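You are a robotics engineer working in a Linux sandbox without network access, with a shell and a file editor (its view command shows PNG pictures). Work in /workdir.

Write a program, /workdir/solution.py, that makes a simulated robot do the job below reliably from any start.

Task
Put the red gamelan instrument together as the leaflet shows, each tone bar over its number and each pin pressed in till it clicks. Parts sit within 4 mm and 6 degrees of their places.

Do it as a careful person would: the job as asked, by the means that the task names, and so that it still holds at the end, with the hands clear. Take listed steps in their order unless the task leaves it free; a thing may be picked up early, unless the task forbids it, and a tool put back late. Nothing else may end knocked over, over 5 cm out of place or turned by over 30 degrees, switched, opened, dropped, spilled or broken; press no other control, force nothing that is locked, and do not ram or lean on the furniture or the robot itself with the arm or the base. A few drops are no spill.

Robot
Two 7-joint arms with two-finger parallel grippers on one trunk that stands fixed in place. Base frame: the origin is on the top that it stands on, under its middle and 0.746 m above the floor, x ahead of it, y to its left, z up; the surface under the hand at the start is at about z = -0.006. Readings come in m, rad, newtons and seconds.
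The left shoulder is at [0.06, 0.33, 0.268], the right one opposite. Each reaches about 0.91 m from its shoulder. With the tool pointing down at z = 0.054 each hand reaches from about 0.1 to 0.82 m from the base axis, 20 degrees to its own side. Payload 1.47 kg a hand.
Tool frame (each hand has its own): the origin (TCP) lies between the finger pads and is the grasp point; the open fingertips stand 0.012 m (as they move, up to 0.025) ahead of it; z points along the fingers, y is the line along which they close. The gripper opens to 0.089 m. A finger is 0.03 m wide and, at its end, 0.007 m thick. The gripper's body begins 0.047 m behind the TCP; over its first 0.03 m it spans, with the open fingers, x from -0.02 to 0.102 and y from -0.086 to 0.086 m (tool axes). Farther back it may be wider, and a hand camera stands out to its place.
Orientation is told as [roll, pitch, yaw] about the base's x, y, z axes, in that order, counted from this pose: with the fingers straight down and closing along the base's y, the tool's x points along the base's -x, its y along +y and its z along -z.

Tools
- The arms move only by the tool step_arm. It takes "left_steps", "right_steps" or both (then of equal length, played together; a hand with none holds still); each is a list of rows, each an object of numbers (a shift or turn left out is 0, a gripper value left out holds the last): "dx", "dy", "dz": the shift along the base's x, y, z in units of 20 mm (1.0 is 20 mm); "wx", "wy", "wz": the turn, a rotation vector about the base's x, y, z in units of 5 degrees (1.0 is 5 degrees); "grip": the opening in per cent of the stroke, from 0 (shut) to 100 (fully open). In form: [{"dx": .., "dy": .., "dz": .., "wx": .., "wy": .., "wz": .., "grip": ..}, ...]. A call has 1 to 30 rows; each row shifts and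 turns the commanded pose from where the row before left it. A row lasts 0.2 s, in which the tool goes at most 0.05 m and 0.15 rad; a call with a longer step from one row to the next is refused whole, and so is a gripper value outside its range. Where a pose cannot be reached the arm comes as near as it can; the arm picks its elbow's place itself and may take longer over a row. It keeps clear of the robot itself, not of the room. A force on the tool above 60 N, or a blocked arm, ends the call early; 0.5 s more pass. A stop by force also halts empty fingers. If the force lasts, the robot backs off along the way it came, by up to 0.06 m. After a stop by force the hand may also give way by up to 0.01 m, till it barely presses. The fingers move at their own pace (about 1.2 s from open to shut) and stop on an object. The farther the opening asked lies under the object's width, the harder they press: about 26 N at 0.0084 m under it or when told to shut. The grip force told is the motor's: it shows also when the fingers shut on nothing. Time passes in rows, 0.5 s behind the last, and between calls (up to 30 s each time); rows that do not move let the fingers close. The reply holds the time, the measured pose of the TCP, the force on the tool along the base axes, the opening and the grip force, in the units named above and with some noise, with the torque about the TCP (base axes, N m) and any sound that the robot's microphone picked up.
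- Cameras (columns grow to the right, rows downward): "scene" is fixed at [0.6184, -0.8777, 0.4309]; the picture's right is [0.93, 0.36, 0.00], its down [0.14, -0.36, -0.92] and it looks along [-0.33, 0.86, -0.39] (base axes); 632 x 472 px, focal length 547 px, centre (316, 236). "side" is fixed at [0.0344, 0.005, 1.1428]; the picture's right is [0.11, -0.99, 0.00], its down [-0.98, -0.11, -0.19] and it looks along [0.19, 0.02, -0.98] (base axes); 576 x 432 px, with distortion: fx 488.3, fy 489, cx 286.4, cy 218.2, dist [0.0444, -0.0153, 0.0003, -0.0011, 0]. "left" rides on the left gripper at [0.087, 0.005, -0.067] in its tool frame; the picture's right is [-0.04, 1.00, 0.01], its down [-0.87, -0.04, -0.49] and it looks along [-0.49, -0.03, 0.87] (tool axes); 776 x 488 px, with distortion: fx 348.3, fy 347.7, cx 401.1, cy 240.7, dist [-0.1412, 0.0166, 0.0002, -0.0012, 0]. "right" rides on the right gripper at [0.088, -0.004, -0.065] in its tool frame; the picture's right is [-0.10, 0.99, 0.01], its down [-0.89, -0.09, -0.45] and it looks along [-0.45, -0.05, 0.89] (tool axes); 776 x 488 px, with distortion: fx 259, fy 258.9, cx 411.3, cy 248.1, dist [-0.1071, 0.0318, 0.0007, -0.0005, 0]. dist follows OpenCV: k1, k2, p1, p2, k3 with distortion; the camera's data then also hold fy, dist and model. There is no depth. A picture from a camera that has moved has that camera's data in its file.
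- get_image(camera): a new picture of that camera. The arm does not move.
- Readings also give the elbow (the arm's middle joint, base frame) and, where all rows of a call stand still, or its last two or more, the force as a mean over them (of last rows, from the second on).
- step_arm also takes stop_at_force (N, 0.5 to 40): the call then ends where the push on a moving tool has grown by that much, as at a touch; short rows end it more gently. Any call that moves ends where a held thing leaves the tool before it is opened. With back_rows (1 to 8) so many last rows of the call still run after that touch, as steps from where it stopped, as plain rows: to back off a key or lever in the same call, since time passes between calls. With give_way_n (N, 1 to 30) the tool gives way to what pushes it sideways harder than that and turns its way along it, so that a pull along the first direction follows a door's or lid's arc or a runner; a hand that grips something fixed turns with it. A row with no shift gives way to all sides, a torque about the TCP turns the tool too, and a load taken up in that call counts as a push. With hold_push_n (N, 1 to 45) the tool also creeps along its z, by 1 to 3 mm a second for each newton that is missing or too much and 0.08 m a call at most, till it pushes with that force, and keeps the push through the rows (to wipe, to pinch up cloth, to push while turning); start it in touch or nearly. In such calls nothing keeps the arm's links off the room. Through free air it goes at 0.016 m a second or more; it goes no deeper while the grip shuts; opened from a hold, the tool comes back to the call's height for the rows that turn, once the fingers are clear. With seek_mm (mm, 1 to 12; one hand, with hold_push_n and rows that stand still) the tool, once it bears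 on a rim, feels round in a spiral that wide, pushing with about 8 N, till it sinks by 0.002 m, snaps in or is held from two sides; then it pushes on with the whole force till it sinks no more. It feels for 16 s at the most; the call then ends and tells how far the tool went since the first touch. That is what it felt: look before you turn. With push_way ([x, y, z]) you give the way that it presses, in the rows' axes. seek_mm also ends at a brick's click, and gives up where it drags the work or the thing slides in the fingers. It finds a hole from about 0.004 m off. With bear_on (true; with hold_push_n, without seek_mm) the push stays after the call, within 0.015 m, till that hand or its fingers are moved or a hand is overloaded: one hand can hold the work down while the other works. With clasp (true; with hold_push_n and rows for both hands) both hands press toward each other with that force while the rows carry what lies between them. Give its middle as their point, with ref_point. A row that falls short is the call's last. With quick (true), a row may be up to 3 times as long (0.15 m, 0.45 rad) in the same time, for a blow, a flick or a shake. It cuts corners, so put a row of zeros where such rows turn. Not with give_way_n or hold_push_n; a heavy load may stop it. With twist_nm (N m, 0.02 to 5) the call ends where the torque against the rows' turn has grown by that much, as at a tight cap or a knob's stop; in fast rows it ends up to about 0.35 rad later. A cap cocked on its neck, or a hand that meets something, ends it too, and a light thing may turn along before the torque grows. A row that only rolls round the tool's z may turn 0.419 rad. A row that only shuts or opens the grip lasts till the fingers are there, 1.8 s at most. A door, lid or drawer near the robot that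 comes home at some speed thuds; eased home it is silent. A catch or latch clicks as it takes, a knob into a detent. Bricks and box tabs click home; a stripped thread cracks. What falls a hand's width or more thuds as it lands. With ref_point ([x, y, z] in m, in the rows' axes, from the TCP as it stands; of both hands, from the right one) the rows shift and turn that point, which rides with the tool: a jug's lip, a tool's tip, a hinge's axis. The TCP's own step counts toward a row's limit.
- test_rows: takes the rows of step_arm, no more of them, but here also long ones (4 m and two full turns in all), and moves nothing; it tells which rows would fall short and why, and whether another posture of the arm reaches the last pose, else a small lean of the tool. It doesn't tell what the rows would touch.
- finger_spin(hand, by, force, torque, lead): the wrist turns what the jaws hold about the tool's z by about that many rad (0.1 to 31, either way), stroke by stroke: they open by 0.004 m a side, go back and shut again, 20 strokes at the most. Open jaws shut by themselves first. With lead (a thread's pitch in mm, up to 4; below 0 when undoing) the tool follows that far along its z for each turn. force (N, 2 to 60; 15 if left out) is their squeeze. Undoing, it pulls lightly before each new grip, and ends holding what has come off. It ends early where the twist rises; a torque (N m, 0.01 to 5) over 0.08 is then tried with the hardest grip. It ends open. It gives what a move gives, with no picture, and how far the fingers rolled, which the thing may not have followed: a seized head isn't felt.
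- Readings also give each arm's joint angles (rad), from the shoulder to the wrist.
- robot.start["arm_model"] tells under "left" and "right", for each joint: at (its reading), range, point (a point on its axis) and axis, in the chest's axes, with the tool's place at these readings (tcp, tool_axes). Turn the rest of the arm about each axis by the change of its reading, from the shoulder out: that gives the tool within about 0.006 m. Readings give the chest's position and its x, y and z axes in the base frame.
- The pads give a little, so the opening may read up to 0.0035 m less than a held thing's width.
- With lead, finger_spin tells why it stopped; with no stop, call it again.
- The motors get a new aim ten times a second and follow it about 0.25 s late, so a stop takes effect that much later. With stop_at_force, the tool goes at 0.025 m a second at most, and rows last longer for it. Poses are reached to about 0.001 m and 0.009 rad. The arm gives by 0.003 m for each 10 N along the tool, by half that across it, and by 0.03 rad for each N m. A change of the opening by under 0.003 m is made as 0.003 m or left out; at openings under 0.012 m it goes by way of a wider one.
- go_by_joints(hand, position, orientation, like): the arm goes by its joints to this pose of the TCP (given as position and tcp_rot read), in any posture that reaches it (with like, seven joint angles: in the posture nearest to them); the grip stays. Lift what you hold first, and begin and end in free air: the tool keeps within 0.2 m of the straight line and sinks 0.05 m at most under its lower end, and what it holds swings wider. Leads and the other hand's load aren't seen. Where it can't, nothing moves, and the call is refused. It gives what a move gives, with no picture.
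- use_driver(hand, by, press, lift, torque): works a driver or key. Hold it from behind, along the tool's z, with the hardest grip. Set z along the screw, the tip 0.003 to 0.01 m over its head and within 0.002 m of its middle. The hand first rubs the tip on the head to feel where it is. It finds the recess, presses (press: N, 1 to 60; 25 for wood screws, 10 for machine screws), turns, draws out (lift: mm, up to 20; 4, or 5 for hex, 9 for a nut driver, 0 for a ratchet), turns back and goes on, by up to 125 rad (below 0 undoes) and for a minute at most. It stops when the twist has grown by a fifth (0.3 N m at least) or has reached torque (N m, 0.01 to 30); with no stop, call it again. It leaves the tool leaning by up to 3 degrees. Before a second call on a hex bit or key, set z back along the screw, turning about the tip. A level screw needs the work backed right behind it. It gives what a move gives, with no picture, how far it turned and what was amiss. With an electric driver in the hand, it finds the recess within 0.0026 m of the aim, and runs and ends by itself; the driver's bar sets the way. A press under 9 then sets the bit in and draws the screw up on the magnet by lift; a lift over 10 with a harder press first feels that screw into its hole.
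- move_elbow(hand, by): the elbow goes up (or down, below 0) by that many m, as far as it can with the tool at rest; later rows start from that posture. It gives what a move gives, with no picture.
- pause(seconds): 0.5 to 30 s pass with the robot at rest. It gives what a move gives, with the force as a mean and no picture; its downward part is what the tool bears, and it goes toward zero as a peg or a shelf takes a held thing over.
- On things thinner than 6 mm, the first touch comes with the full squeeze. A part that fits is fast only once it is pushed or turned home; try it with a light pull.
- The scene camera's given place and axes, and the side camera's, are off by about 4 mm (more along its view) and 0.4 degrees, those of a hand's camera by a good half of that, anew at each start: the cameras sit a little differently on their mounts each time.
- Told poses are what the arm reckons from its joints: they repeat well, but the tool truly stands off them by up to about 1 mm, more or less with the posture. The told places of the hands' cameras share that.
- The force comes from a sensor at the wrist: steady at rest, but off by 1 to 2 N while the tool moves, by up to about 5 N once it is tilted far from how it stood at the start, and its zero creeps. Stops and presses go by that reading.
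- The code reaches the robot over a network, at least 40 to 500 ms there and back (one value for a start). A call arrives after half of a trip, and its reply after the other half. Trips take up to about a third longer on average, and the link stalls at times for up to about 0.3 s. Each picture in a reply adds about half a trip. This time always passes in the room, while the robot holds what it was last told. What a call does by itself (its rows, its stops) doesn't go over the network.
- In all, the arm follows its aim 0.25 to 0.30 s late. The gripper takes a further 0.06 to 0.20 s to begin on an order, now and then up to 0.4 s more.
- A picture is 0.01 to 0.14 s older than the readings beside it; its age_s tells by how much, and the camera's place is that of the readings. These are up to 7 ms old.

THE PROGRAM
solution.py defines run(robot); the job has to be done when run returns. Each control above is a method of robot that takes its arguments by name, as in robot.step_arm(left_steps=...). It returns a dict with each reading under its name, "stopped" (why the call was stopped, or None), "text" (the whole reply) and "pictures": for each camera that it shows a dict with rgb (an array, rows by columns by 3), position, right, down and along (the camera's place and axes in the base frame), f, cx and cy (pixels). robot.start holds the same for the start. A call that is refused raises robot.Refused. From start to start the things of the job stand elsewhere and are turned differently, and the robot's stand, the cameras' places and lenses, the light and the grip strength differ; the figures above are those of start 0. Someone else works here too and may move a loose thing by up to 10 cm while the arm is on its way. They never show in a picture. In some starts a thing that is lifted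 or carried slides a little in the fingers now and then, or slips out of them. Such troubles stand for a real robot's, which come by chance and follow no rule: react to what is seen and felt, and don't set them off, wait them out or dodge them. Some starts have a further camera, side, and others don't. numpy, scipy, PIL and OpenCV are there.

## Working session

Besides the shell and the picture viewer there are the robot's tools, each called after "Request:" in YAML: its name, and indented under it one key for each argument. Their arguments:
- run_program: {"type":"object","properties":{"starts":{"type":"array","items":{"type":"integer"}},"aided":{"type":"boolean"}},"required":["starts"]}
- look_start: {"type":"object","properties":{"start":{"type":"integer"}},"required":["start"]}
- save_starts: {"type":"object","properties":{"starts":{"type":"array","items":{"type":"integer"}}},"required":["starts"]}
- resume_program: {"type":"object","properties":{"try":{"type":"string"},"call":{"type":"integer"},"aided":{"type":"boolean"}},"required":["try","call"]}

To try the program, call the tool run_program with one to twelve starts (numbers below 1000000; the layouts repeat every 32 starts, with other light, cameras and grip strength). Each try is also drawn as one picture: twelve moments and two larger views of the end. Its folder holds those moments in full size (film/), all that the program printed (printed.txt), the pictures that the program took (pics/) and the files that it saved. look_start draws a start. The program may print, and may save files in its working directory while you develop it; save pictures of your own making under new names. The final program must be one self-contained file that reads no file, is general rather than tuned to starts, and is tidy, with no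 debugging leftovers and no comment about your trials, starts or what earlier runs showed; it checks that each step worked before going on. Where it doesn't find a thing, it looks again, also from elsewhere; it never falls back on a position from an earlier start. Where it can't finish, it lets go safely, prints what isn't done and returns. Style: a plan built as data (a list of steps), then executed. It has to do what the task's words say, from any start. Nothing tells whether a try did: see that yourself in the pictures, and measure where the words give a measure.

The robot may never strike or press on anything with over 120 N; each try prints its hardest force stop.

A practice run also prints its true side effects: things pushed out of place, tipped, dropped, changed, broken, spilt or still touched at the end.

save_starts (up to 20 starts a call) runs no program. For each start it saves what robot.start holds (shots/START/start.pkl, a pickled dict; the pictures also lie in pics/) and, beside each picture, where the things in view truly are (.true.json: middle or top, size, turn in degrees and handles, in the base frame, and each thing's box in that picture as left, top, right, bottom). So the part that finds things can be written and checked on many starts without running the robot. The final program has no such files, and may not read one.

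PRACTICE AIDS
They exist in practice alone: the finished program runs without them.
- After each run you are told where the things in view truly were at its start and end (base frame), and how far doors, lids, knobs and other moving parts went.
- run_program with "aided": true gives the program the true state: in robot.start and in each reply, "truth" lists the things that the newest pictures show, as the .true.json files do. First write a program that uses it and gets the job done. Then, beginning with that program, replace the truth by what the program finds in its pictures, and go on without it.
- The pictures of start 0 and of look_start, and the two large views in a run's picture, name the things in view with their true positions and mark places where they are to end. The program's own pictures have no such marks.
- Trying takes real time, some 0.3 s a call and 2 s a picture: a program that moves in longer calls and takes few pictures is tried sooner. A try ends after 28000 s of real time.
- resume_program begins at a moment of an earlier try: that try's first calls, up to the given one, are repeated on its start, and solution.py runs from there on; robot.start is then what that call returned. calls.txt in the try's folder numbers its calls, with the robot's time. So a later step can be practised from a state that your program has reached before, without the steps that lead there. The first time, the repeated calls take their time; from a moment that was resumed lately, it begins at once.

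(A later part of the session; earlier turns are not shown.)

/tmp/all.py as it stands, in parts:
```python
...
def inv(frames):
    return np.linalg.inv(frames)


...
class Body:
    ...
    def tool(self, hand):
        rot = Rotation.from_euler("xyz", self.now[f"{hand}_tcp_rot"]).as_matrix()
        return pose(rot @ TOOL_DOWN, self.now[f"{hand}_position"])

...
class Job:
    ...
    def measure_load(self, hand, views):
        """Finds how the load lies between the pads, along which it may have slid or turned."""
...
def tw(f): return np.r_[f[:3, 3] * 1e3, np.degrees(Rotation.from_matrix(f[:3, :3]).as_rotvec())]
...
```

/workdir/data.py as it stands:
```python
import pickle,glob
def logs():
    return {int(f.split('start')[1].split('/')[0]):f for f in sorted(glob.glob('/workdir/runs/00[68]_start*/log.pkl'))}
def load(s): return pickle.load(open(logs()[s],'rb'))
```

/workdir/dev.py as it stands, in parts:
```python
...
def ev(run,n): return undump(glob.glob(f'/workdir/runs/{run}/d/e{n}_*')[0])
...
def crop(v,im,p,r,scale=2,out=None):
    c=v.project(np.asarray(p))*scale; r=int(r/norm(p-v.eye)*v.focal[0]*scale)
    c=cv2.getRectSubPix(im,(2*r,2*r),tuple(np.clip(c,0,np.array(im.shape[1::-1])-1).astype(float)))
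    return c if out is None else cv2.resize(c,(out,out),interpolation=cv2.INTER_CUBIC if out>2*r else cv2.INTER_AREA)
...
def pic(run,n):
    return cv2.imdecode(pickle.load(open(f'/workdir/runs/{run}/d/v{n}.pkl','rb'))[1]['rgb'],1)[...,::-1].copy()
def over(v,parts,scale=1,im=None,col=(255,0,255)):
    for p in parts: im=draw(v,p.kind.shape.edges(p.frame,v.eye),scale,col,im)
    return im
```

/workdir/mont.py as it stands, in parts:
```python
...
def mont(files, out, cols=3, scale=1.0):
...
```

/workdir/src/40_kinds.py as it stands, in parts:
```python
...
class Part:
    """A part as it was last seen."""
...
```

```bash
cd /workdir && grep -v '   \. ' runs/011_start9/log.txt | cut -c1-230 | sed -n '55,140p'; cut -c1-600 runs/011_start9/texts.txt | grep -v "^left\|^right\|^chest\|^time" | head -60
```

```text
[180 395s] measure_load e44 left -> [ 0.2 -0.1  0.   0.  -0.  -0. ] 0.20 (0.1s)
[180 395s] >> insert e45 left lay tone bar 6 over its number
[181 399s] park  right ->  (0.2s)
[185 409s] measure_load e46 left -> [-0.  -0.2 -0.   0.  -0.  -0. ] 0.12 (0.1s)
[185 409s] drift   -> [0.2 0.1 0.  0.  0.  0.1] (0.0s)
[191 420s] >> carry_out e47 lay tone bar 7 over its number
[192 424s] park  right ->  (0.1s)
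[198 432s] take_stock e48 tone bar 7 0.07 -> <tone bar 7 [274.  313.3  17.3] 0.94> (1.6s)
[198 432s] choose e49 <tone bar 7 [274.  313.3  17.3] 0.94> -> Way(3.2 right use 0 c 0.3 w 40 o 52) (0.2s)
[198 432s] >> pick_up e50 <tone bar 7 [274.  313.3  17.3] 0.94> Way(3.2 right use 0 c 0.3 w 40 o 52)
[199 438s] park  left ->  (0.2s)
[209 460s] measure_load e51 right -> [-0.6 -0.4  0.1  0.   0.   0. ] 0.69 (0.0s)
[209 460s] >> insert e52 right lay tone bar 7 over its number
[212 468s] measure_load e53 right -> [ 0.6 -0.2  0.   0.  -0.1 -0. ] 0.67 (0.0s)
[212 468s] drift   -> [-1.  -0.3  0.2  0.   0.   0. ] (0.0s)
[218 479s] >> carry_out e54 press in the pin of tone bar 1
[225 490s] take_stock e55 pin 0.07 -> <pin [ 438.7 -547.5   -0.8] 0.93> (0.4s)
[225 490s] choose e56 <pin [ 438.7 -547.5   -0.8] 0.93> -> Way(1.2 right use 1 c 0.0 w 5 o 17) (0.5s)
[225 490s] >> pick_up e57 <pin [ 438.7 -547.5   -0.8] 0.93> Way(1.2 right use 1 c 0.0 w 5 o 17)
[235 512s] measure_load e58 right -> [-1.5 -0.1 -0.1  0.   0.  -0. ] 0.38 (0.0s)
[235 512s] >> hand_over e59 right
[240 520s] measure_load e60 right -> [ 1.6 -0.   2.1  0.  11.9 -0. ] 0.52 (0.1s)
[247 533s] measure_load e61 left -> [ 1.8  0.   0.2 -0.   0.   0. ] 0.47 (0.1s)
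[247 533s] >> insert e62 left press in the pin of tone bar 1
[248 537s] park  right ->  (0.1s)
[251 543s] measure_load e63 left -> [ 5.5 -0.  -4.1  0.   0.  -0. ] 0.61 (0.0s)
[251 543s] drift   -> [-0.1  0.1 -0.1  0.   0.  -0. ] (0.0s)
[255 548s] measure_load e64 left -> [-0.9  0.  -0.1 -0.   0.   0. ] 0.42 (0.0s)
[255 548s] drift   -> [ 0.1  0.1 -0.   0.   0.  -0. ] (0.0s)
[259 554s] measure_load e65 left -> [ 0.5  0.1  0.1 -0.   8.   0. ] 0.52 (0.0s)
[259 554s] drift   -> [ 0.1  0.  -0.   0.   0.  -0. ] (0.0s)
[261 558s] !! insert e62 the pin does not go in
[261 558s] !! carry_out e54 the pin does not go in
[262 560s] >> set_down e66 left
[268 576s] >> carry_out e67 press in the pin of tone bar 1
[274 584s] take_stock e68 pin 0.07 ->  (0.2s)
[274 584s] take_stock e69 pin 0.2 -> <pin [233.3  48.6   1. ] 0.67> <pin [236.5  46.2   1.9] 0.37> (1.2s)
[280 595s] take_stock e70 pin 0.07 -> <pin [ 523.6 -210.8   -3.4] 0.88> <pin [ 537.4 -245.4   -2.2] 0.88> (0.9s)
[280 595s] choose e71 <pin [ 523.6 -210.8   -3.4] 0.88> -> Way(6.1 right use 2 c 1.6 w 36 o 48) (1.0s)
[280 595s] choose e72 <pin [ 537.4 -245.4   -2.2] 0.88> -> Way(5.9 right use 2 c 1.1 w 52 o 64) (1.2s)
[280 595s] >> pick_up e73 <pin [ 537.4 -245.4   -2.2] 0.88> Way(5.9 right use 2 c 1.1 w 52 o 64)
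[289 622s] >> set_down e74 right
[290 625s] park  left ->  (0.1s)
[297 646s] park  right ->  (0.3s)
[304 655s] take_stock e75 pin 0.07 -> <pin [135.3 -48.8   2.7] 0.89> (0.4s)
[304 655s] choose e76 <pin [135.3 -48.8   2.7] 0.89> -> Way(1.4 left use 1 c 0.1 w 5 o 17) (0.7s)
[304 655s] >> pick_up e77 <pin [135.3 -48.8   2.7] 0.89> Way(1.4 left use 1 c 0.1 w 5 o 17)
[305 658s] park  right ->  (0.1s)
[312 674s] !! pick_up e77 the fingers did not get hold of the pin
[312 674s] !! carry_out e67 the fingers did not get hold of the pin
[313 676s] >> carry_out e78 press in the pin of tone bar 1
[315 686s] park  left ->  (0.3s)
[321 693s] take_stock e79 pin 0.07 -> <pin [ 523.2 -211.    -0.6] 0.93> (1.0s)
[321 693s] choose e80 <pin [ 523.2 -211.    -0.6] 0.93> -> Way(3.0 right use 1 c 0.0 w 5 o 12) (0.9s)
[321 693s] >> pick_up e81 <pin [ 523.2 -211.    -0.6] 0.93> Way(3.0 right use 1 c 0.0 w 5 o 12)
[330 716s] measure_load e82 right -> [ 0. -0.  0. -0.  0. -0.] 0.00 (0.0s)
[330 716s] >> hand_over e83 right
[336 727s] measure_load e84 right -> [ 4.3  0.   0.1 -0.  -3.9  0. ] 0.40 (0.1s)
[343 739s] measure_load e85 left -> [ 0.8 -0.1  2.   0.  -4.1 -0. ] 0.49 (0.1s)
[343 739s] >> insert e86 left press in the pin of tone bar 1
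[344 743s] park  right ->  (0.1s)
[347 749s] measure_load e87 left -> [ 0.5  0.2  0.  -0.   0.  -0. ] 0.33 (0.0s)
[347 749s] drift   -> [-0.3 -0.   0.3  0.   0.   0. ] (0.0s)
[351 760s] >> press  left <pin [304.9 124.4  55.2] 1.00>
[357 769s] >> carry_out e88 press in the pin of tone bar 2
[358 773s] park  left ->  (0.1s)
[365 783s] take_stock e89 pin 0.07 -> <pin [ 537.7 -134.6   -1. ] 0.87> (1.1s)
[365 783s] choose e90 <pin [ 537.7 -134.6   -1. ] 0.87> -> Way(2.2 right use 1 c 0.8 w 5 o 17) (1.0s)
[365 783s] >> pick_up e91 <pin [ 537.7 -134.6   -1. ] 0.87> Way(2.2 right use 1 c 0.8 w 5 o 17)
[375 807s] measure_load e92 right -> [-0. -0.  0. -0.  0.  0.] 0.06 (0.0s)
[375 807s] >> hand_over e93 right
[381 818s] measure_load e94 right -> [ 2.5  0.   0.  -0.   0.   0. ] 0.39 (0.1s)
[388 829s] measure_load e95 left -> [-0.4 -0.1 -0.1  0.  -0.   0. ] 0.26 (0.1s)
[388 829s] >> insert e96 left press in the pin of tone bar 2
[389 834s] park  right ->  (0.1s)
[392 840s] measure_load e97 left -> [ 4.2  0.1  2.  -0.   4.   0. ] 0.34 (0.0s)
[392 840s] drift   -> [-0.2  0.4  0.1  0.   0.   0.1] (0.0s)
[396 847s] measure_load e98 left -> [ 0.5  0.1  0.1 -0.  -0.   0. ] 0.33 (0.0s)
[396 847s] drift   -> [0.3 0.2 0.1 0.  0.  0. ] (0.0s)
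[400 854s] measure_load e99 left -> [-1.  -0.1 -0.1  0.  -0.  -0. ] 0.30 (0.0s)
[400 854s] drift   -> [ 0.5 -0.1  0.1  0.   0.   0.1] (0.0s)
[402 858s] !! insert e96 the pin does not go in
[402 858s] !! carry_out e88 the pin does not go in
[403 860s] >> set_down e100 left
[409 876s] >> carry_out e101 press in the pin of tone bar 2
[410 879s] park  right ->  (0.1s)
59 time: 138.6
stopped in row 12 (right hand): the force on the tool changed by as much as was asked; the commanded pose now lies on the row's line, as far along as the tool got
84 time: 192.5
stopped in row 12 (right hand): the force on the tool changed by as much as was asked; the commanded pose now lies on the row's line, as far along as the tool got
161 time: 357.5
stopped in row 12 (right hand): the force on the tool changed by as much as was asked; the commanded pose now lies on the row's line, as far along as the tool got
187 time: 414.8
stopped in row 11 (left hand): the force on the tool changed by as much as was asked; the commanded pose now lies on the row's line, as far along as the tool got
214 time: 473.7
stopped in row 12 (right hand): the force on the tool changed by as much as was asked; the commanded pose now lies on the row's line, as far along as the tool got
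231 time: 506.3
stopped in row 10 (right hand): the force on the tool changed by as much as was asked; the commanded pose now lies on the row's line, as far along as the tool got
253 time: 547.0
stopped in row 5 (left hand): the force on the tool changed by as much as was asked; the commanded pose now lies on the row's line, as far along as the tool got
257 time: 552.7
stopped in row 5 (left hand): the force on the tool changed by as much as was asked; the commanded pose now lies on the row's line, as far along as the tool got
261 time: 558.4
stopped in row 5 (left hand): the force on the tool changed by as much as was asked; the commanded pose now lies on the row's line, as far along as the tool got
265 time: 570.7
stopped in row 30 (left hand): the force on the tool changed by as much as was asked; the commanded pose now lies on the row's line, as far along as the tool got
292 time: 635.1
stopped in row 30 (right hand): the force on the tool changed by as much as was asked; the commanded pose now lies on the row's line, as far along as the tool got
353 time: 763.2
stopped in row 4 (left hand): the force on the tool changed by as much as was asked; the commanded pose now lies on the row's line, as far along as the tool got
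354 time: 766.1
394 time: 844.8
stopped in row 9 (left hand): the force on the tool changed by as much as was asked; the commanded pose now lies on the row's line, as far along as the tool got
398 time: 851.8
stopped in row 9 (left hand): the force on the tool changed by as much as was asked; the commanded pose now lies on the row's line, as far along as the tool got
402 time: 858.5
stopped in row 8 (left hand): the force on the tool changed by as much as was asked; the commanded pose now lies on the row's line, as far along as the tool got
423 time: 908.7
stopped in row 10 (right hand): the force on the tool changed by as much as was asked; the commanded pose now lies on the row's line, as far along as the tool got
446 time: 953.4
stopped in row 18 (left hand): the force on the tool changed by as much as was asked; the commanded pose now lies on the row's line, as far along as the tool got
450 time: 961.0
stopped in row 7 (left hand): the force on the tool changed by as much as was asked; the commanded pose now lies on the row's line, as far along as the tool got
451 time: 964.1
478 time: 1017.3
stopped in row 10 (left hand): the force on the tool changed by as much as was asked; the commanded pose now lies on the row's line, as far along as the tool got
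504 time: 1070.2
stopped in row 13 (right hand): the force on the tool changed by as much as was asked; the commanded pose now lies on the row's line, as far along as the tool got
505 time: 1073.1
```

View /workdir/runs/011_start9/film.png

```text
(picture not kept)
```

```bash
cd /workdir && cat > lg <<'EOF'
#!/bin/bash
# lg run from to : log lines by call number
awk -v a=$2 -v b=$3 '{n=substr($1,2)+0; if(n>=a&&n<=b) print}' runs/$1/log.txt | sed "s/{'stopped': 'stopped in row \([0-9]*\) ([a-z]* hand): the force on the tool changed[^']*'/STOP\1/; s/   \. / /; s/\[ */[/g; s/  */ /g; s/stop_at_f/sf/" | cut -c1-${4:-170}
EOF
chmod +x lg; ./lg 011_start9 225 262; ./lg 011_start9 347 357; grep -A22 '^354 ' runs/011_start9/texts.txt | cut -c1-250
```

```text
[225 490s] take_stock e55 pin 0.07 -> <pin [438.7 -547.5 -0.8] 0.93> (0.4s)
[225 490s] choose e56 <pin [438.7 -547.5 -0.8] 0.93> -> Way(1.2 right use 1 c 0.0 w 5 o 17) (0.5s)
[225 490s] >> pick_up e57 <pin [438.7 -547.5 -0.8] 0.93> Way(1.2 right use 1 c 0.0 w 5 o 17)
[226 493s] r st [0. 0. 12.7] p [380.2 -612.1 187.4] F [-0.3 -0.1 0. ] w 49.3 
[227 495s] r go p [438.6 -555.3 180.9] F [0.7 -0.6 0.2] w 49.3 
[228 497s] r st [0 0 0] p [439.5 -555. 181. ] F [0.4 -0.4 -0.2] w 17.1 
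[229 502s] r st [-0.5 0.4 -112.5] sf=6.0 p [439. -554.6 68.4] F [0.3 -1.1 -0.1] w 17.1 
[231 506s] r st [0.1 -4.4 -49.7] sf=4 p [438.8 -558.7 18.9] F [0.1 -0.7 0.4] w 17.1 {'stopped': "stopped in row 10 (right hand): the force on the tool changed by as much 
[232 508s] r st [0 0 0] p [438.8 -558.7 18.9] F [0.3 -0.4 -0.2] w 4.9 
[233 510s] r st [0. 0. 30.] sf=40 p [439.1 -557.9 49.3] F [0.4 -0.5 -0.4] w 4.9 
[234 512s] r st [0. 0. 132.] p [438.7 -558.1 180.9] F [0.3 -0.9 -0.6] w 4.9 
[235 512s] measure_load e58 right -> [-1.5 -0.1 -0.1 0. 0. -0. ] 0.38 (0.0s)
[235 512s] >> hand_over e59 right
[236 516s] r go p [305.2 -32.6 286.6] F [-0.7 -0.5 0.1] w 4.9 
[237 518s] l st [0 0 0] p [215.3 485.4 560.2] F [0.7 -0.2 -0.3] w 27.3 
[238 520s] l go p [293.5 51.3 336.7] F [0.2 -2.7 0.4] w 27.3 
[240 520s] measure_load e60 right -> [1.6 -0. 2.1 0. 11.9 -0. ] 0.52 (0.1s)
[241 524s] l st [4.7 -23.6 -2.7] p [299.1 27.5 334.7] F [0.1 -1.9 0.3] w 27.3 
[242 526s] l st [0.8 -17.6 -24.9] sf=4 p [299.4 10.5 309.7] F [0.3 -2.1 0.4] w 27.3 
[243 527s] l st [0 0 0] p [299.4 10.5 309.7] F [-0.1 -2.1 0.6] w 16.5 
[244 530s] r st [0 0 0] p [303.9 -32.9 286.4] F [-0.2 -0.5 0.4] w 14.8 
[245 533s] r st [6. -32.8 37.2] sf=20 p [310.5 -65.6 323.9] F [-0.1 -0.9 -0.1] w 14.8 
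[247 533s] measure_load e61 left -> [1.8 0. 0.2 -0. 0. 0. ] 0.47 (0.1s)
[247 533s] >> insert e62 left press in the pin of tone bar 1
[248 537s] r go p [215.6 -486.2 559.7] F [0.2 -0.5 -0.4] w 14.8 
[248 537s] park right -> (0.1s)
[249 539s] l go p [305.4 126. 212.3] F [0.7 -0.3 -0.4] w 15.7 
[250 543s] l st [0.4 -0.5 -71.9] sf=15 p [305.9 125.4 140.2] F [0.6 -0.1 -0.6] w 15.7 
[251 543s] measure_load e63 left -> [5.5 -0. -4.1 0. 0. -0. ] 0.61 (0.0s)
[251 543s] drift -> [-0.1 0.1 -0.1 0. 0. -0. ] (0.0s)
[252 545s] l st [5.4 1.2 -13.9] sf=6.0 p [311.1 126.8 126.4] F [0.7 -0.4 -0.4] w 15.7 
[253 547s] l st [0.2 -0.2 -42.7] sf=12 p [312.2 125.9 124.3] F [0.4 -0.4 -0.2] w 15.7 {'stopped': "stopped in row 5 (left hand): the force on the tool changed by as much 
[254 548s] l st [-1. 0.6 12.1] sf=15 p [310.3 127.2 136.7] F [0.6 -0.1 -0.6] w 15.7 
[255 548s] measure_load e64 left -> [-0.9 0. -0.1 -0. 0. 0. ] 0.42 (0.0s)
[255 548s] drift -> [0.1 0.1 -0. 0. 0. -0. ] (0.0s)
[256 551s] l st [0.1 -1. -10.5] sf=6.0 p [310.4 126.4 125.7] F [0.5 -0.2 -0.6] w 15.7 
[257 553s] l st [0. -0.2 -42. ] sf=12 p [310.2 125.8 123.6] F [0.7 -0.3 -0.6] w 15.7 {'stopped': "stopped in row 5 (left hand): the force on the tool changed by as much a
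[258 554s] l st [0.1 0.5 12.7] sf=15 p [309.8 127.4 136.7] F [0.6 -0.3 -0.7] w 15.7 
[259 554s] measure_load e65 left -> [0.5 0.1 0.1 -0. 8. 0. ] 0.52 (0.0s)
[259 554s] drift -> [0.1 0. -0. 0. 0. -0. ] (0.0s)
[260 556s] l st [-1.3 -1.6 -10.5] sf=6.0 p [308.5 124.8 125.6] F [0.6 -0.7 -0.2] w 15.7 
[261 558s] l st [-0. 1. -41.9] sf=12 p [309.3 124.9 123.7] F [0.4 -0.6 -0.1] w 15.7 {'stopped': "stopped in row 5 (left hand): the force on the tool changed by as much as
[261 558s] !! insert e62 the pin does not go in
[261 558s] !! carry_out e54 the pin does not go in
[262 560s] l st [0 0 0] p [309.3 124.8 123.7] F [0.4 -0.7 -0.4] w 15.7 
[262 560s] >> set_down e66 left
[347 749s] measure_load e87 left -> [0.5 0.2 0. -0. 0. -0. ] 0.33 (0.0s)
[347 749s] drift -> [-0.3 -0. 0.3 0. 0. 0. ] (0.0s)
[348 751s] l st [-0.3 1.1 -11.1] sf=6.0 p [303.9 121.8 132.3] F [0.8 -0.4 -0.9] w 15.7 
[349 756s] l st [0. 0. -42.1] sf=12 p [304.2 121.3 93.5] F [-1.9 0.7 5.8] w 15.7 
[350 758s] l st [0 0 0] p [304.1 121.3 93.6] F [0.4 -0.1 -0.7] w 26.1 
[351 760s] l st [0. 0. 25.] sf=20 p [303.9 121.6 116.5] F [0.9 -0.5 -0.7] w 26.1 
[351 760s] >> press left <pin [304.9 124.4 55.2] 1.00>
[352 761s] l st [0 0 0] p [303.8 121.7 116.2] F [0.8 -0.3 -0.8] w 0.0 
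[353 763s] l st [1. 2.7 -31.7] sf=4 p [304.8 121.6 112.6] F [0.7 -0.2 -0.6] w 0.0 {'stopped': "stopped in row 4 (left hand): the force on the tool changed by as much as w
[354 766s] l st [0 0 0] hold_push=45 p [307.9 119.5 110.5] F [-8.9 8. 44.6] w 0.0 
[355 767s] l st [-3.1 4.9 14. ] p [304.9 125.1 110.3] F [1.5 -1.1 11. ] w 0.0 
[356 769s] l st [0. 0. 71.] p [300.9 128.4 175. ] F [0.7 -0.1 -0.7] w 0.0 
[357 769s] >> carry_out e88 press in the pin of tone bar 2
354 time: 766.1
left_position: [0.3079, 0.1195, 0.1105]
left_tcp_rot: [0.01, 0.052, -1.629]
left_contact_force: [-8.9, 8.0, 44.6]
left_mean force: [-7.66, 6.8, 36.66]
left_moment: [0.35, 0.45, 0.08]
left_gripper_width: 0.0
left_gripper_force: 21.7
left_joint angles: [0.651, -0.278, 0.08, 2.695, -0.037, 0.747, 2.265]
left_elbow: [0.0331, 0.345, 0.5638]
right_position: [0.2155, -0.4862, 0.5599]
right_tcp_rot: [0.002, 0.004, 1.583]
right_contact_force: [0.5, -0.4, -0.6]
right_mean force: [0.47, -0.57, -0.56]
right_moment: [0.07, 0.07, 0.0]
right_gripper_width: 0.0148
right_gripper_force: 0.0
right_joint angles: [-0.766, -0.504, -0.007, 1.478, -0.009, 2.166, 0.782]
right_elbow: [-0.0091, -0.264, 0.55]
left joints allow a turn about the tool's z of: [6.109, -0.873]
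chest position: [-0.0, -0.0002, 0.2681]
chest axes: [[1.0, 0.0, 0.0005], [0.0, 1.0, 0.0002], [-0.0005, -0.0002, 1.0]]
394 time: 844.8
```

```bash
cd /workdir && cat > exp/ml.py <<'EOF'
# ml.py run e1 e2 ... : crops of measure_load events, before (cyan) and after (magenta) with current code
from dev import *
run=sys.argv[1]; ims=[]
for e in sys.argv[2:]:
    c=ev(run,e); job=c['job']; h,V=c['args']; load=job.body.loads[h]; T=job.body.tool(h); before=Part(load.kind,T@load.frame)
    job.measure_load(h,V); after=Part(load.kind,T@load.frame); print(e,h,load.score,tw(inv(before.frame)@after.frame))
    for v in V:
        im=over(v,[before],4,None,(255,255,0)); im=over(v,[after],4,im)
        im=crop(v,im,after.centre,max(0.04,1.3*load.kind.shape.radius),4,320); cv2.putText(im,f'{e} {v.camera}',(4,14),0,0.5,(0,255,255)); ims.append(im)
mont(ims,'v/a.png',4)
EOF
cat mont.py; ./py exp/ml.py 011_start9 58 60 61 63 64 65 82 84 85 87 94 95 97 98
```

```text
import sys, cv2, numpy as np
def mont(files, out, cols=3, scale=1.0):
    ims=[cv2.imread(f) if isinstance(f,str) else f for f in files]
    h=max(i.shape[0] for i in ims); w=max(i.shape[1] for i in ims)
    rows=(len(ims)+cols-1)//cols
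    M=np.zeros((rows*h,cols*w,3),np.uint8)
    for k,i in enumerate(ims):
        M[(k//cols)*h:(k//cols)*h+i.shape[0],(k%cols)*w:(k%cols)*w+i.shape[1]]=i
    if scale!=1: M=cv2.resize(M,None,fx=scale,fy=scale,interpolation=cv2.INTER_AREA if scale<1 else cv2.INTER_CUBIC)
    cv2.imwrite(out,M)
if __name__=='__main__':
    mont(sys.argv[4:],sys.argv[1],int(sys.argv[2]),float(sys.argv[3]))
58 right 0.3812775271857604 [-0.122 -1.476  0.077  0.036  0.     0.017]
60 right 0.5183047987479119 [-0.005  1.133  3.59  11.922  0.023 -0.019]
61 left 0.47290341947248776 [-1.755 -0.167 -0.026  0.005 -0.001 -0.028]
63 left 0.605215576286354 [-5.48   4.044 -0.025 -0.003  0.    -0.011]
64 left 0.421503326758261 [ 0.871  0.09  -0.04   0.004 -0.001 -0.001]
65 left 0.5186853748119356 [-0.105  0.739 -0.055  0.031 -0.035 -7.99 ]
82 right 0.0 [ 0. -0.  0. -0. -0.  0.]
84 right 0.40400469719421256 [-0.009 -4.344  1.934  3.948  0.001 -0.008]
85 left 0.4910889415101319 [ 0.648 -2.029 -0.072  0.002 -0.016 -4.073]
87 left 0.32930880860491246 [ 0.48  -0.003  0.216 -0.014 -0.     0.009]
94 right 0.3860079342813128 [-0.029 -2.519 -0.019 -0.004  0.    -0.014]
95 left 0.2566870590021501 [-0.424  0.058 -0.075  0.007 -0.    -0.011]
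97 left 0.3392778836458474 [ 4.389 -2.1    0.069  0.002  0.036  3.996]
98 left 0.3289392305805959 [ 0.466 -0.087  0.064 -0.006 -0.002 -0.   ]
```

View /workdir/v/a.png

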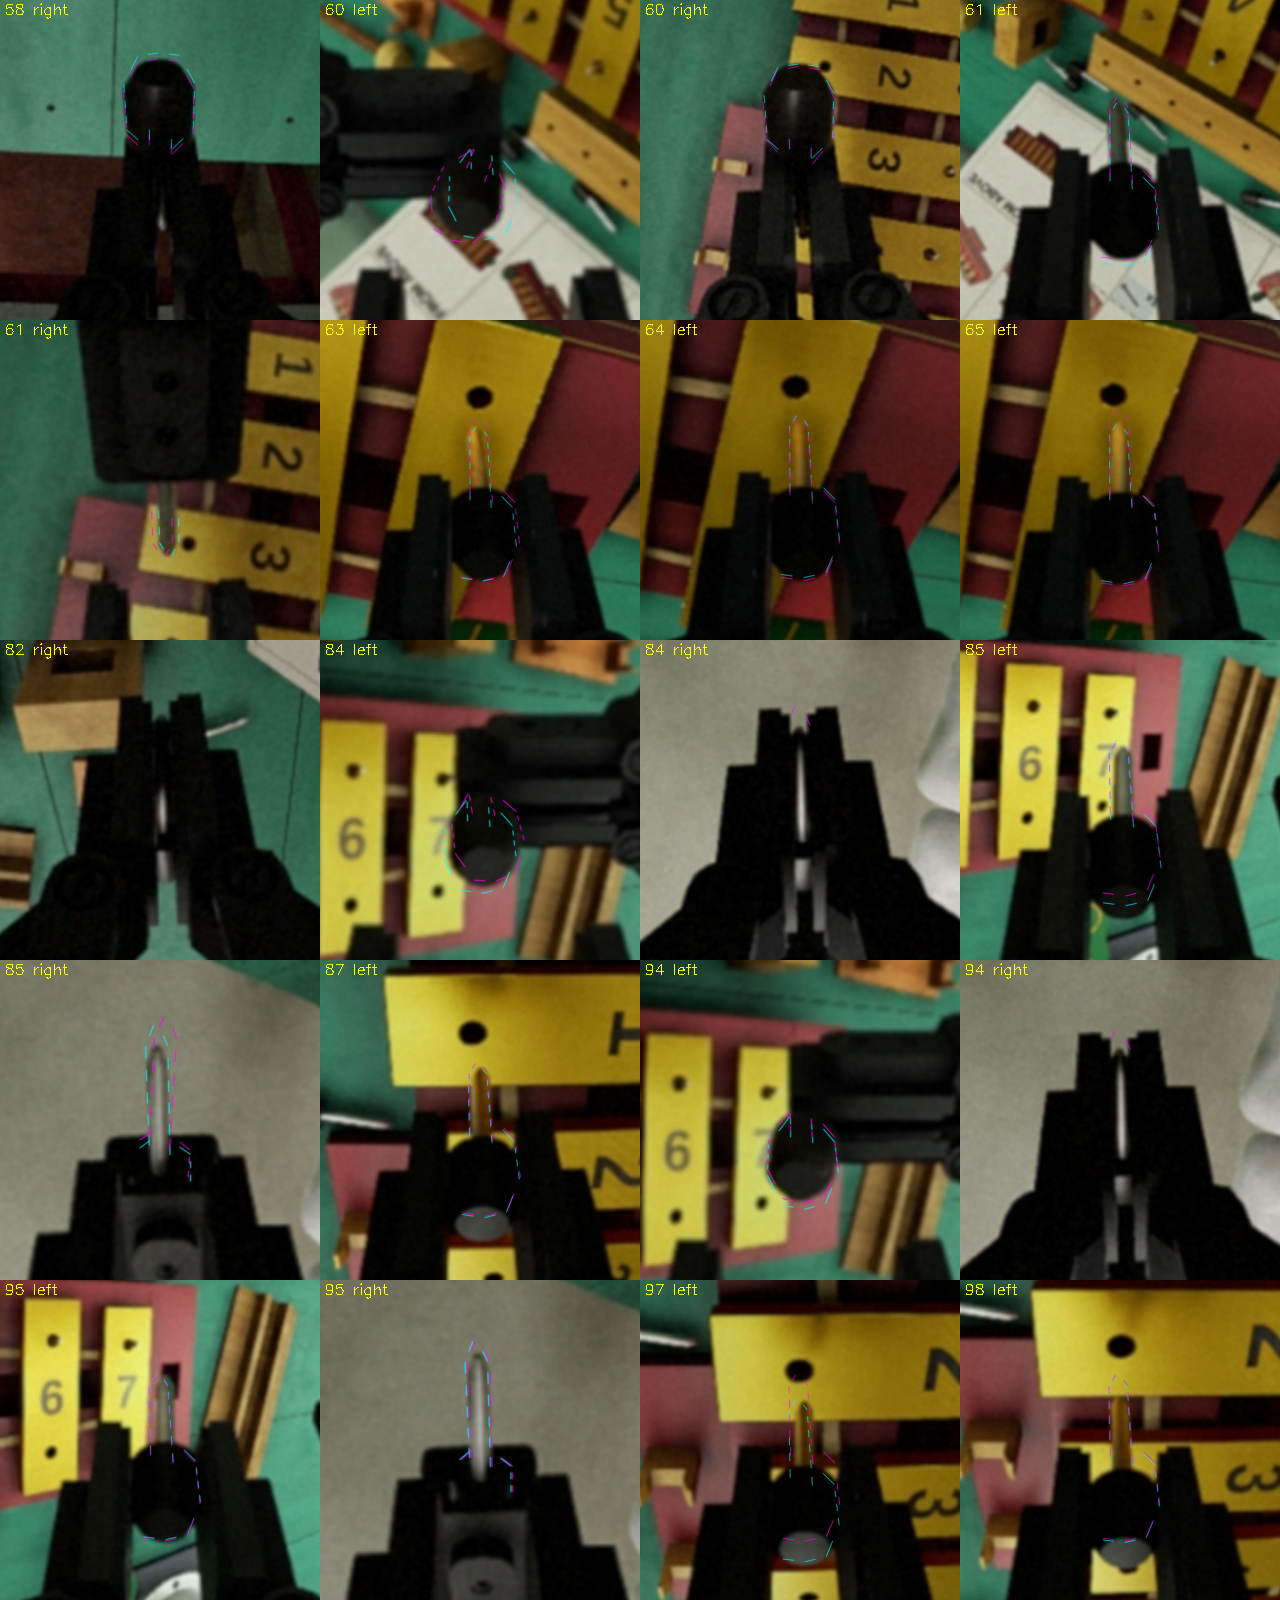

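```bash
cd /workdir && grep -ih "click\|sound\|thud\|micro" runs/011_*/texts.txt | sort | uniq -c | cut -c1-200; grep -h "hold_push" runs/011_*/log.txt | cut -c1-220; grep -n "click\|thud" runs/011_*/log.txt | cut -c1-330; sed -i "s/sed \"s\/{'stopped': 'stopped in row/sed \"s\/{'stopped': .stopped in row/; s/changed\[^'\]\*'/changed.*tool got./" lg;  grep -n "slipped\|left the tool" runs/011_*/log.txt | cut -c1-200
```

```text
      1 heard: thud
      1 heard: thud, thud
[325 608s]    . r st [0 0 0] hold_push=45 p [264.2 -23.2  99.8] F [ -1.7 -10.7  45.8] w 0.0 
[565 1076s]    . r st [0 0 0] hold_push=45 p [269.5 -74.6 111.5] F [-0.2 -6.6 45.9] w 0.0 
[659 1240s]    . l st [0 0 0] hold_push=45 p [ 269.7 -146.9  108.9] F [-4.5 16.2 46.9] w 0.0 
[726 1364s]    . r st [0 0 0] hold_push=45 p [ 273.1 -198.3   84.9] F [-10.8  -9.2  44.6] w 0.0 
[354 766s]    . l st [0 0 0] hold_push=45 p [307.9 119.5 110.5] F [-8.9  8.  44.6] w 0.0 
[451 964s]    . l st [0 0 0] hold_push=45 p [308.6  59.9 109.8] F [-9.  12.1 45. ] w 0.0 
[505 1073s]    . r st [0 0 0] hold_push=45 p [308.7   5.1  86.6] F [ -7.6 -15.4  42.8] w 0.0 
runs/011_start2/log.txt:181:[181 340s]    . r go  p [ 370.7 -189.8  210.9] F [0.1 0.4 0.1] w 6.1 {'stopped': 'stopped (right hand): the held thing left the tool; the commanded pose is now the measured one', 'heard': 'thud', 'stopped (right hand)': 'the held thing left the tool; the commanded pose is now the measured one'}
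runs/011_start2/log.txt:549:[507 972s]    . l st [   0.    -0.6 -155. ] stop_at_f=3 p [419.6  99.6  95.9] F [ 0.2 -0.3 -0.3] w 0.4 {'stopped': 'stopped in row 16 (left hand): the held thing left the tool; the commanded pose is now the measured one', 'heard': 'thud, thud', 'stopped in row 16 (left hand)': 'the held thing left the
runs/011_start12/log.txt:70:[78 138s]    . l st [ 0.  0. 30.] stop_at_f=40 p [145.2 576.7  73.1] F [ 0.3  0.2 -0.2] w 2.7 {'stopped': 'stopped in row 6 (left hand): the held thing left the tool; the c
runs/011_start12/log.txt:76:[82 147s] !! insert e17 the tone bar 2 slipped out of the fingers
runs/011_start12/log.txt:77:[82 147s] !! carry_out e12 the tone bar 2 slipped out of the fingers
runs/011_start2/log.txt:181:[181 340s]    . r go  p [ 370.7 -189.8  210.9] F [0.1 0.4 0.1] w 6.1 {'stopped': 'stopped (right hand): the held thing left the tool; the commanded pose is now the measured
runs/011_start2/log.txt:182:[181 340s] !! insert e45 the right arm was stopped: stopped (right hand): the held thing left the tool; the commanded pose is now the measured one
runs/011_start2/log.txt:183:[181 340s] !! carry_out e40 the right arm was stopped: stopped (right hand): the held thing left the tool; the commanded pose is now the measured one
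runs/011_start2/log.txt:549:[507 972s]    . l st [   0.    -0.6 -155. ] stop_at_f=3 p [419.6  99.6  95.9] F [ 0.2 -0.3 -0.3] w 0.4 {'stopped': 'stopped in row 16 (left hand): the held thing left the t
runs/011_start2/log.txt:550:[507 972s] !! set_down e126 the pin slipped out of the fingers
runs/011_start2/log.txt:551:[507 972s] !! carry_out e120 the pin slipped out of the fingers
runs/011_start2/log.txt:652:[603 1145s]    . l st [ 0.  0. 30.] stop_at_f=40 p [400.2 129.   50.8] F [ 0.5 -0.1 -0.4] w 0.0 {'stopped': 'stopped in row 6 (left hand): the held thing left the tool; the
runs/011_start2/log.txt:653:[603 1145s] !! pick_up e150 the pin slipped out of the fingers
runs/011_start2/log.txt:654:[603 1145s] !! carry_out e141 the pin slipped out of the fingers
runs/011_start2/log.txt:845:[775 1447s]    . l st [-4.2  6.2 18.6] stop_at_f=20 p [ 505.2 -226.1   44.4] F [ 0.5 -0.7  0.2] w 0.0 {'stopped': 'stopped in row 4 (left hand): the held thing left the too
```

```bash
cd /workdir && ./lg 011_start12 70 92; echo; ./lg 011_start2 172 200; echo; ./lg 011_start2 318 327;  ./lg 011_start2 719 728; ./lg 011_start9 498 507
```

```text
[70 122s] l st [-71.1 35.6 -8.3] p [28.5 592.5 192.9] F [0.1 0.3 0.1] w 44.8 
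[71 122s] take_stock e13 tone bar 2 0.07 -> <tone bar 2 [148.6 585.6 22.3] 0.93> (1.0s)
[71 122s] choose e14 <tone bar 2 [148.6 585.6 22.3] 0.93> -> Way(1.0 left use 0 c 0.3 w 35 o 47) (0.2s)
[71 122s] >> pick_up e15 <tone bar 2 [148.6 585.6 22.3] 0.93> Way(1.0 left use 0 c 0.3 w 35 o 47)
[72 126s] l go p [146.2 575. 173.7] F [0.4 0.1 0. ] w 44.8 
[73 127s] l st [0 0 0] p [146.2 575.1 173.8] F [0.3 0.2 0. ] w 47.9 
[74 131s] l st [0. 0.3 -79.9] sf=6.0 p [145.8 574.9 94. ] F [0.5 0. 0. ] w 47.9 
[76 134s] l st [-1. 0.9 -50.2] sf=4 p [145.3 576.4 43.6] F [0.4 0.3 0. ] w 47.9 
[77 136s] l st [0 0 0] p [145.3 576.3 43.5] F [-0.3 0.5 0.5] w 35.3 
[78 138s] l st [0. 0. 30.] sf=40 p [145.2 576.7 73.1] F [0.3 0.2 -0.2] w 2.7 {'stopped': 'stopped in row 6 (left hand): the held thing left the tool; the commanded pose i
[79 139s] l st [0. 0. 100.8] p [145.2 576.5 173.9] F [0.3 0.1 -0.4] w 0.0 
[80 139s] measure_load e16 left -> [-0.9 0.1 -0. -0. 0. 0. ] 0.05 (0.1s)
[80 139s] >> insert e17 left lay tone bar 2 over its number
[81 144s] l go p [295.4 291.2 174. ] F [0.3 0.1 -0.1] w 0.0 
[82 147s] l st [-0.1 -0. -61.8] sf=15 p [294.8 291. 111.2] F [0.1 0.2 0. ] w 0.0 
[82 147s] !! insert e17 the tone bar 2 slipped out of the fingers
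[82 147s] !! carry_out e12 the tone bar 2 slipped out of the fingers
[83 148s] l st [0. 0. 62.7] p [294.6 291.5 173.8] F [0.3 0.2 -0.3] w 0.0 
[83 148s] >> carry_out e18 lay tone bar 2 over its number
[84 150s] l go p [286.8 419.6 179. ] F [0.7 0.4 -0.2] w 0.0 
[86 152s] l st [7.3 -65. 14.6] p [293.5 354.3 192.3] F [0.3 0.4 0.1] w 0.0 
[88 154s] l st [4.7 -69.8 27.6] p [298.4 284.3 220.4] F [0.3 0.2 0. ] w 0.0 
[89 154s] take_stock e19 tone bar 2 0.07 -> (0.2s)
[89 154s] take_stock e20 tone bar 2 0.2 -> (1.7s)
[90 158s] l go p [285.5 419.3 178.2] F [0.5 0.2 0. ] w 0.0 
[92 160s] l st [0.4 -65.9 15.8] p [286. 352.8 194.4] F [0. 0.4 0.2] w 0.0 

[172 322s] r go p [210.4 191.3 178. ] F [0.4 0.1 -0.1] w 47.5 
[173 324s] r st [0 0 0] p [210.4 191.3 178. ] F [0.4 0. 0.1] w 50.9 
[174 328s] r st [-0.3 0.2 -88.8] sf=6.0 p [210.2 191.6 89.9] F [0.3 -0.1 0.3] w 50.5 
[176 331s] r st [1.8 0.4 -50.5] sf=4 p [212.9 191.5 39.3] F [0.5 -0.2 0.1] w 50.5 
[177 333s] r st [0 0 0] p [212.6 191.3 39.3] F [0. -1.7 0.9] w 38.0 
[178 335s] r st [0. 0. 30.] sf=40 p [212.4 191.2 69.6] F [0.3 -0.1 -3.2] w 38.0 
[179 336s] r st [0. 0. 108.3] p [212.1 190.7 177. ] F [0.4 0. -3.3] w 38.0 
[180 336s] measure_load e44 right -> [-2.9 -0.5 0.1 0. 0.1 -0. ] 0.55 (0.1s)
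[180 336s] >> insert e45 right lay tone bar 6 over its number
[181 340s] r go p [370.7 -189.8 210.9] F [0.1 0.4 0.1] w 6.1 {'stopped': 'stopped (right hand): the held thing left the tool; the commanded pose is now the measured one',
[181 340s] !! insert e45 the right arm was stopped: stopped (right hand): the held thing left the tool; the commanded pose is now the measured one
[181 340s] !! carry_out e40 the right arm was stopped: stopped (right hand): the held thing left the tool; the commanded pose is now the measured one
[182 341s] r st [0 0 0] p [371. -188.6 211. ] F [0.5 0. 0.2] w 0.0 
[182 341s] >> carry_out e46 lay tone bar 6 over its number
[183 344s] r go p [378.2 -79.2 179.5] F [-0.4 0.1 -0.3] w 0.0 
[185 345s] r st [-34.8 -61.3 3.8] p [343. -140.7 183.3] F [0.5 0.4 -0.2] w 0.0 
[187 347s] r st [-27.3 -65.4 18.3] p [315.5 -205.9 201.6] F [0.3 0.1 0. ] w 0.0 
[188 347s] take_stock e47 tone bar 6 0.07 -> <tone bar 6 [464. -184. 24.] 0.87> (1.1s)
[188 347s] choose e48 <tone bar 6 [464. -184. 24.] 0.87> -> Way(0.6 left use 0 c 0.0 w 38 o 50) (0.3s)
[188 347s] >> pick_up e49 <tone bar 6 [464. -184. 24.] 0.87> Way(0.6 left use 0 c 0.0 w 38 o 50)
[189 352s] r go p [216.1 -485.4 560. ] F [0.4 0. -0.1] w 0.0 
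[189 352s] park right -> (0.1s)
[190 355s] l go p [472.2 218.3 349.1] F [0.5 0.1 -0.1] w 47.5 
[191 356s] l go p [464.8 -181.3 177.7] F [0.1 -0.7 -0.1] w 47.5 
[192 358s] l st [0 0 0] p [465.9 -181. 177.5] F [0.3 -0.3 0.1] w 50.9 
[193 362s] l st [-0.3 -0.2 -82.4] sf=6.0 p [465.7 -180.6 96.1] F [0.3 -0.3 0.2] w 50.5 
[195 365s] l st [-1.7 -3. -50.7] sf=4 p [463.2 -184.4 45.8] F [0.6 -0.1 0.1] w 50.5 
[196 367s] l st [0 0 0] p [463.5 -183.9 45.6] F [0.6 0. 0.4] w 38.0 
[197 369s] l st [0. 0. 30.] sf=40 p [463.1 -184. 75.8] F [0.5 -0.2 -3.3] w 38.0 
[198 370s] l st [0. 0. 102.1] p [462.7 -183.9 177. ] F [0.6 -0.2 -3.1] w 38.0 
[199 370s] measure_load e50 left -> [0.4 0.6 0. -0. 0. 0. ] 0.61 (0.1s)
[199 370s] >> insert e51 left lay tone bar 6 over its number
[200 372s] r go p [251.1 -439. 559.7] F [0.5 0.1 0.1] w 0.0 
[200 372s] park right -> (0.1s)

[318 592s] measure_load e81 right -> [-3.3 -0. -5.9 0. 12. -0. ] 0.37 (0.0s)
[318 592s] drift -> [-0.1 0.6 0.1 0. 0. 0.1] (0.0s)
[319 594s] r st [0.5 6.5 -17.7] sf=6.0 p [259.3 -25.8 122.8] F [0.1 0.2 -0.3] w 14.8 
[320 598s] r st [-0.3 -0.3 -41.3] sf=12 p [259.3 -24.6 90.3] F [-0.3 1. -0.4] w 14.8 STOP18}
[321 600s] r st [0 0 0] p [259.4 -25.8 90.7] F [0. 0.1 -0.4] w 24.7 
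[322 601s] r st [0. 0. 25.] sf=20 p [259.3 -26.1 115.6] F [0. 0.1 -0.4] w 24.7 
[322 601s] >> press right <pin [259.4 -24.3 60.7] 1.00>
[323 603s] r st [0 0 0] p [259.3 -26.3 115.3] F [-0.1 0.2 -0.5] w 0.0 
[324 605s] r st [0.1 2. -26.5] sf=4 p [259. -25. 103.6] F [0.4 0.2 -0.3] w 0.0 STOP8}
[325 608s] r st [0 0 0] hold_push=45 p [264.2 -23.2 99.8] F [-1.7 -10.7 45.8] w 0.0 
[326 609s] r st [-4.8 -1.1 29. ] p [254.1 -30.6 105.7] F [0.7 0.1 -0.4] w 0.0 
[327 610s] r st [0. 0. 72.2] p [254.1 -30.1 178.8] F [0.5 0.1 -0.2] w 0.0 
[719 1347s] measure_load e178 right -> [6.1 0.1 2. -0. -28. 0. ] 0.44 (0.0s)
[719 1347s] drift -> [-0.2 0. 0.2 0. 0. -0. ] (0.0s)
[720 1349s] r st [0. -15.2 -13.1] sf=6.0 p [268.6 -212.5 124.7] F [1.6 0. 0.3] w 14.8 
[721 1353s] r st [0.8 -0.4 -40.4] sf=12 p [269.8 -213.9 88.8] F [1.3 0.1 1.8] w 14.8 STOP17}
[722 1354s] r st [0 0 0] p [269.4 -212.8 88.9] F [1.7 0. 0.3] w 24.7 
[723 1356s] r st [0. 0. 25.] sf=20 p [269.4 -213. 113.8] F [1.5 0. 0. ] w 24.7 
[723 1356s] >> press right <pin [269.9 -200.5 56.4] 1.00>
[724 1357s] r st [0 0 0] p [269.6 -213. 114. ] F [1.5 0. 0.1] w 0.0 
[725 1361s] r st [0.4 12.6 -29.5] sf=4 p [269. -201.1 85.2] F [0.3 0. 1.1] w 0.0 STOP14}
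[726 1364s] r st [0 0 0] hold_push=45 p [273.1 -198.3 84.9] F [-10.8 -9.2 44.6] w 0.0 
[727 1365s] r st [-3.1 -2.1 39.6] p [265.9 -203.1 106.5] F [0.8 0.3 -0.1] w 0.0 
[728 1366s] r st [0. 0. 71.4] p [265.7 -203.5 177.7] F [0.9 0.6 -0.3] w 0.0 
[498 1053s] measure_load e124 right -> [5.5 0. 2. -0. -32. -0. ] 0.41 (0.0s)
[498 1053s] drift -> [0.1 0.4 0.2 0. 0. 0. ] (0.0s)
[499 1056s] r st [-0.2 -15.2 -12. ] sf=6.0 p [304.9 -9.2 128. ] F [-0.1 -0.9 -0.2] w 15.7 
[500 1061s] r st [-1.1 0.2 -42. ] sf=12 p [304.3 -9.6 89.6] F [2. -3.5 4.1] w 15.1 
[501 1063s] r st [0 0 0] p [304. -9.8 89.3] F [0. -0.6 -0.3] w 25.2 
[502 1065s] r st [0. 0. 25.] sf=20 p [302.8 -9. 112.5] F [-0.1 -0.5 -0.8] w 25.2 
[502 1065s] >> press right <pin [305.5 2.5 55.5] 1.00>
[503 1066s] r st [0 0 0] p [302.9 -8.8 112.6] F [0.3 -0.3 -0.7] w 0.0 
[504 1070s] r st [2.6 11.3 -27.9] sf=4 p [305.1 1.8 86.9] F [-0.1 -1.6 1.3] w 0.0 STOP13}
[505 1073s] r st [0 0 0] hold_push=45 p [308.7 5.1 86.6] F [-7.6 -15.4 42.8] w 0.0 
[506 1074s] r st [-3.2 -2.6 38.1] p [301.6 -0. 102.9] F [0.5 -0.7 -0.5] w 0.0 
[507 1076s] r st [0. 0. 78.4] p [301.9 0.6 182.2] F [0.1 -0.7 -0.4] w 0.0 
```

```bash
cd /workdir && ls runs/011_start2/film; cat > exp/pp.py <<'EOF'
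# pp.py cols scale run:call ...  (nearest picture at or after the call)
from dev import *
ims=[]
for a in sys.argv[3:]:
    r,n=a.split(':') if ':' in a else (r,a); n=int(n)
    while not os.path.exists(f'/workdir/runs/{r}/d/v{n}.pkl'): n+=1
    im=pic(r,n); cv2.putText(im,f'{r}:{n}',(4,20),0,0.7,(0,255,255),2); ims.append(im)
mont(ims,'v/a.png',int(sys.argv[1]),float(sys.argv[2]))
EOF
./py exp/pp.py 2 1 011_start12:74 79 88 011_start2:186 727 011_start9:507
```

```text
00_0s.png
01_33s.png
02_109s.png
03_160s.png
04_230s.png
05_365s.png
06_508s.png
07_787s.png
08_923s.png
09_1078s.png
10_1332s.png
11_1500s.png
```

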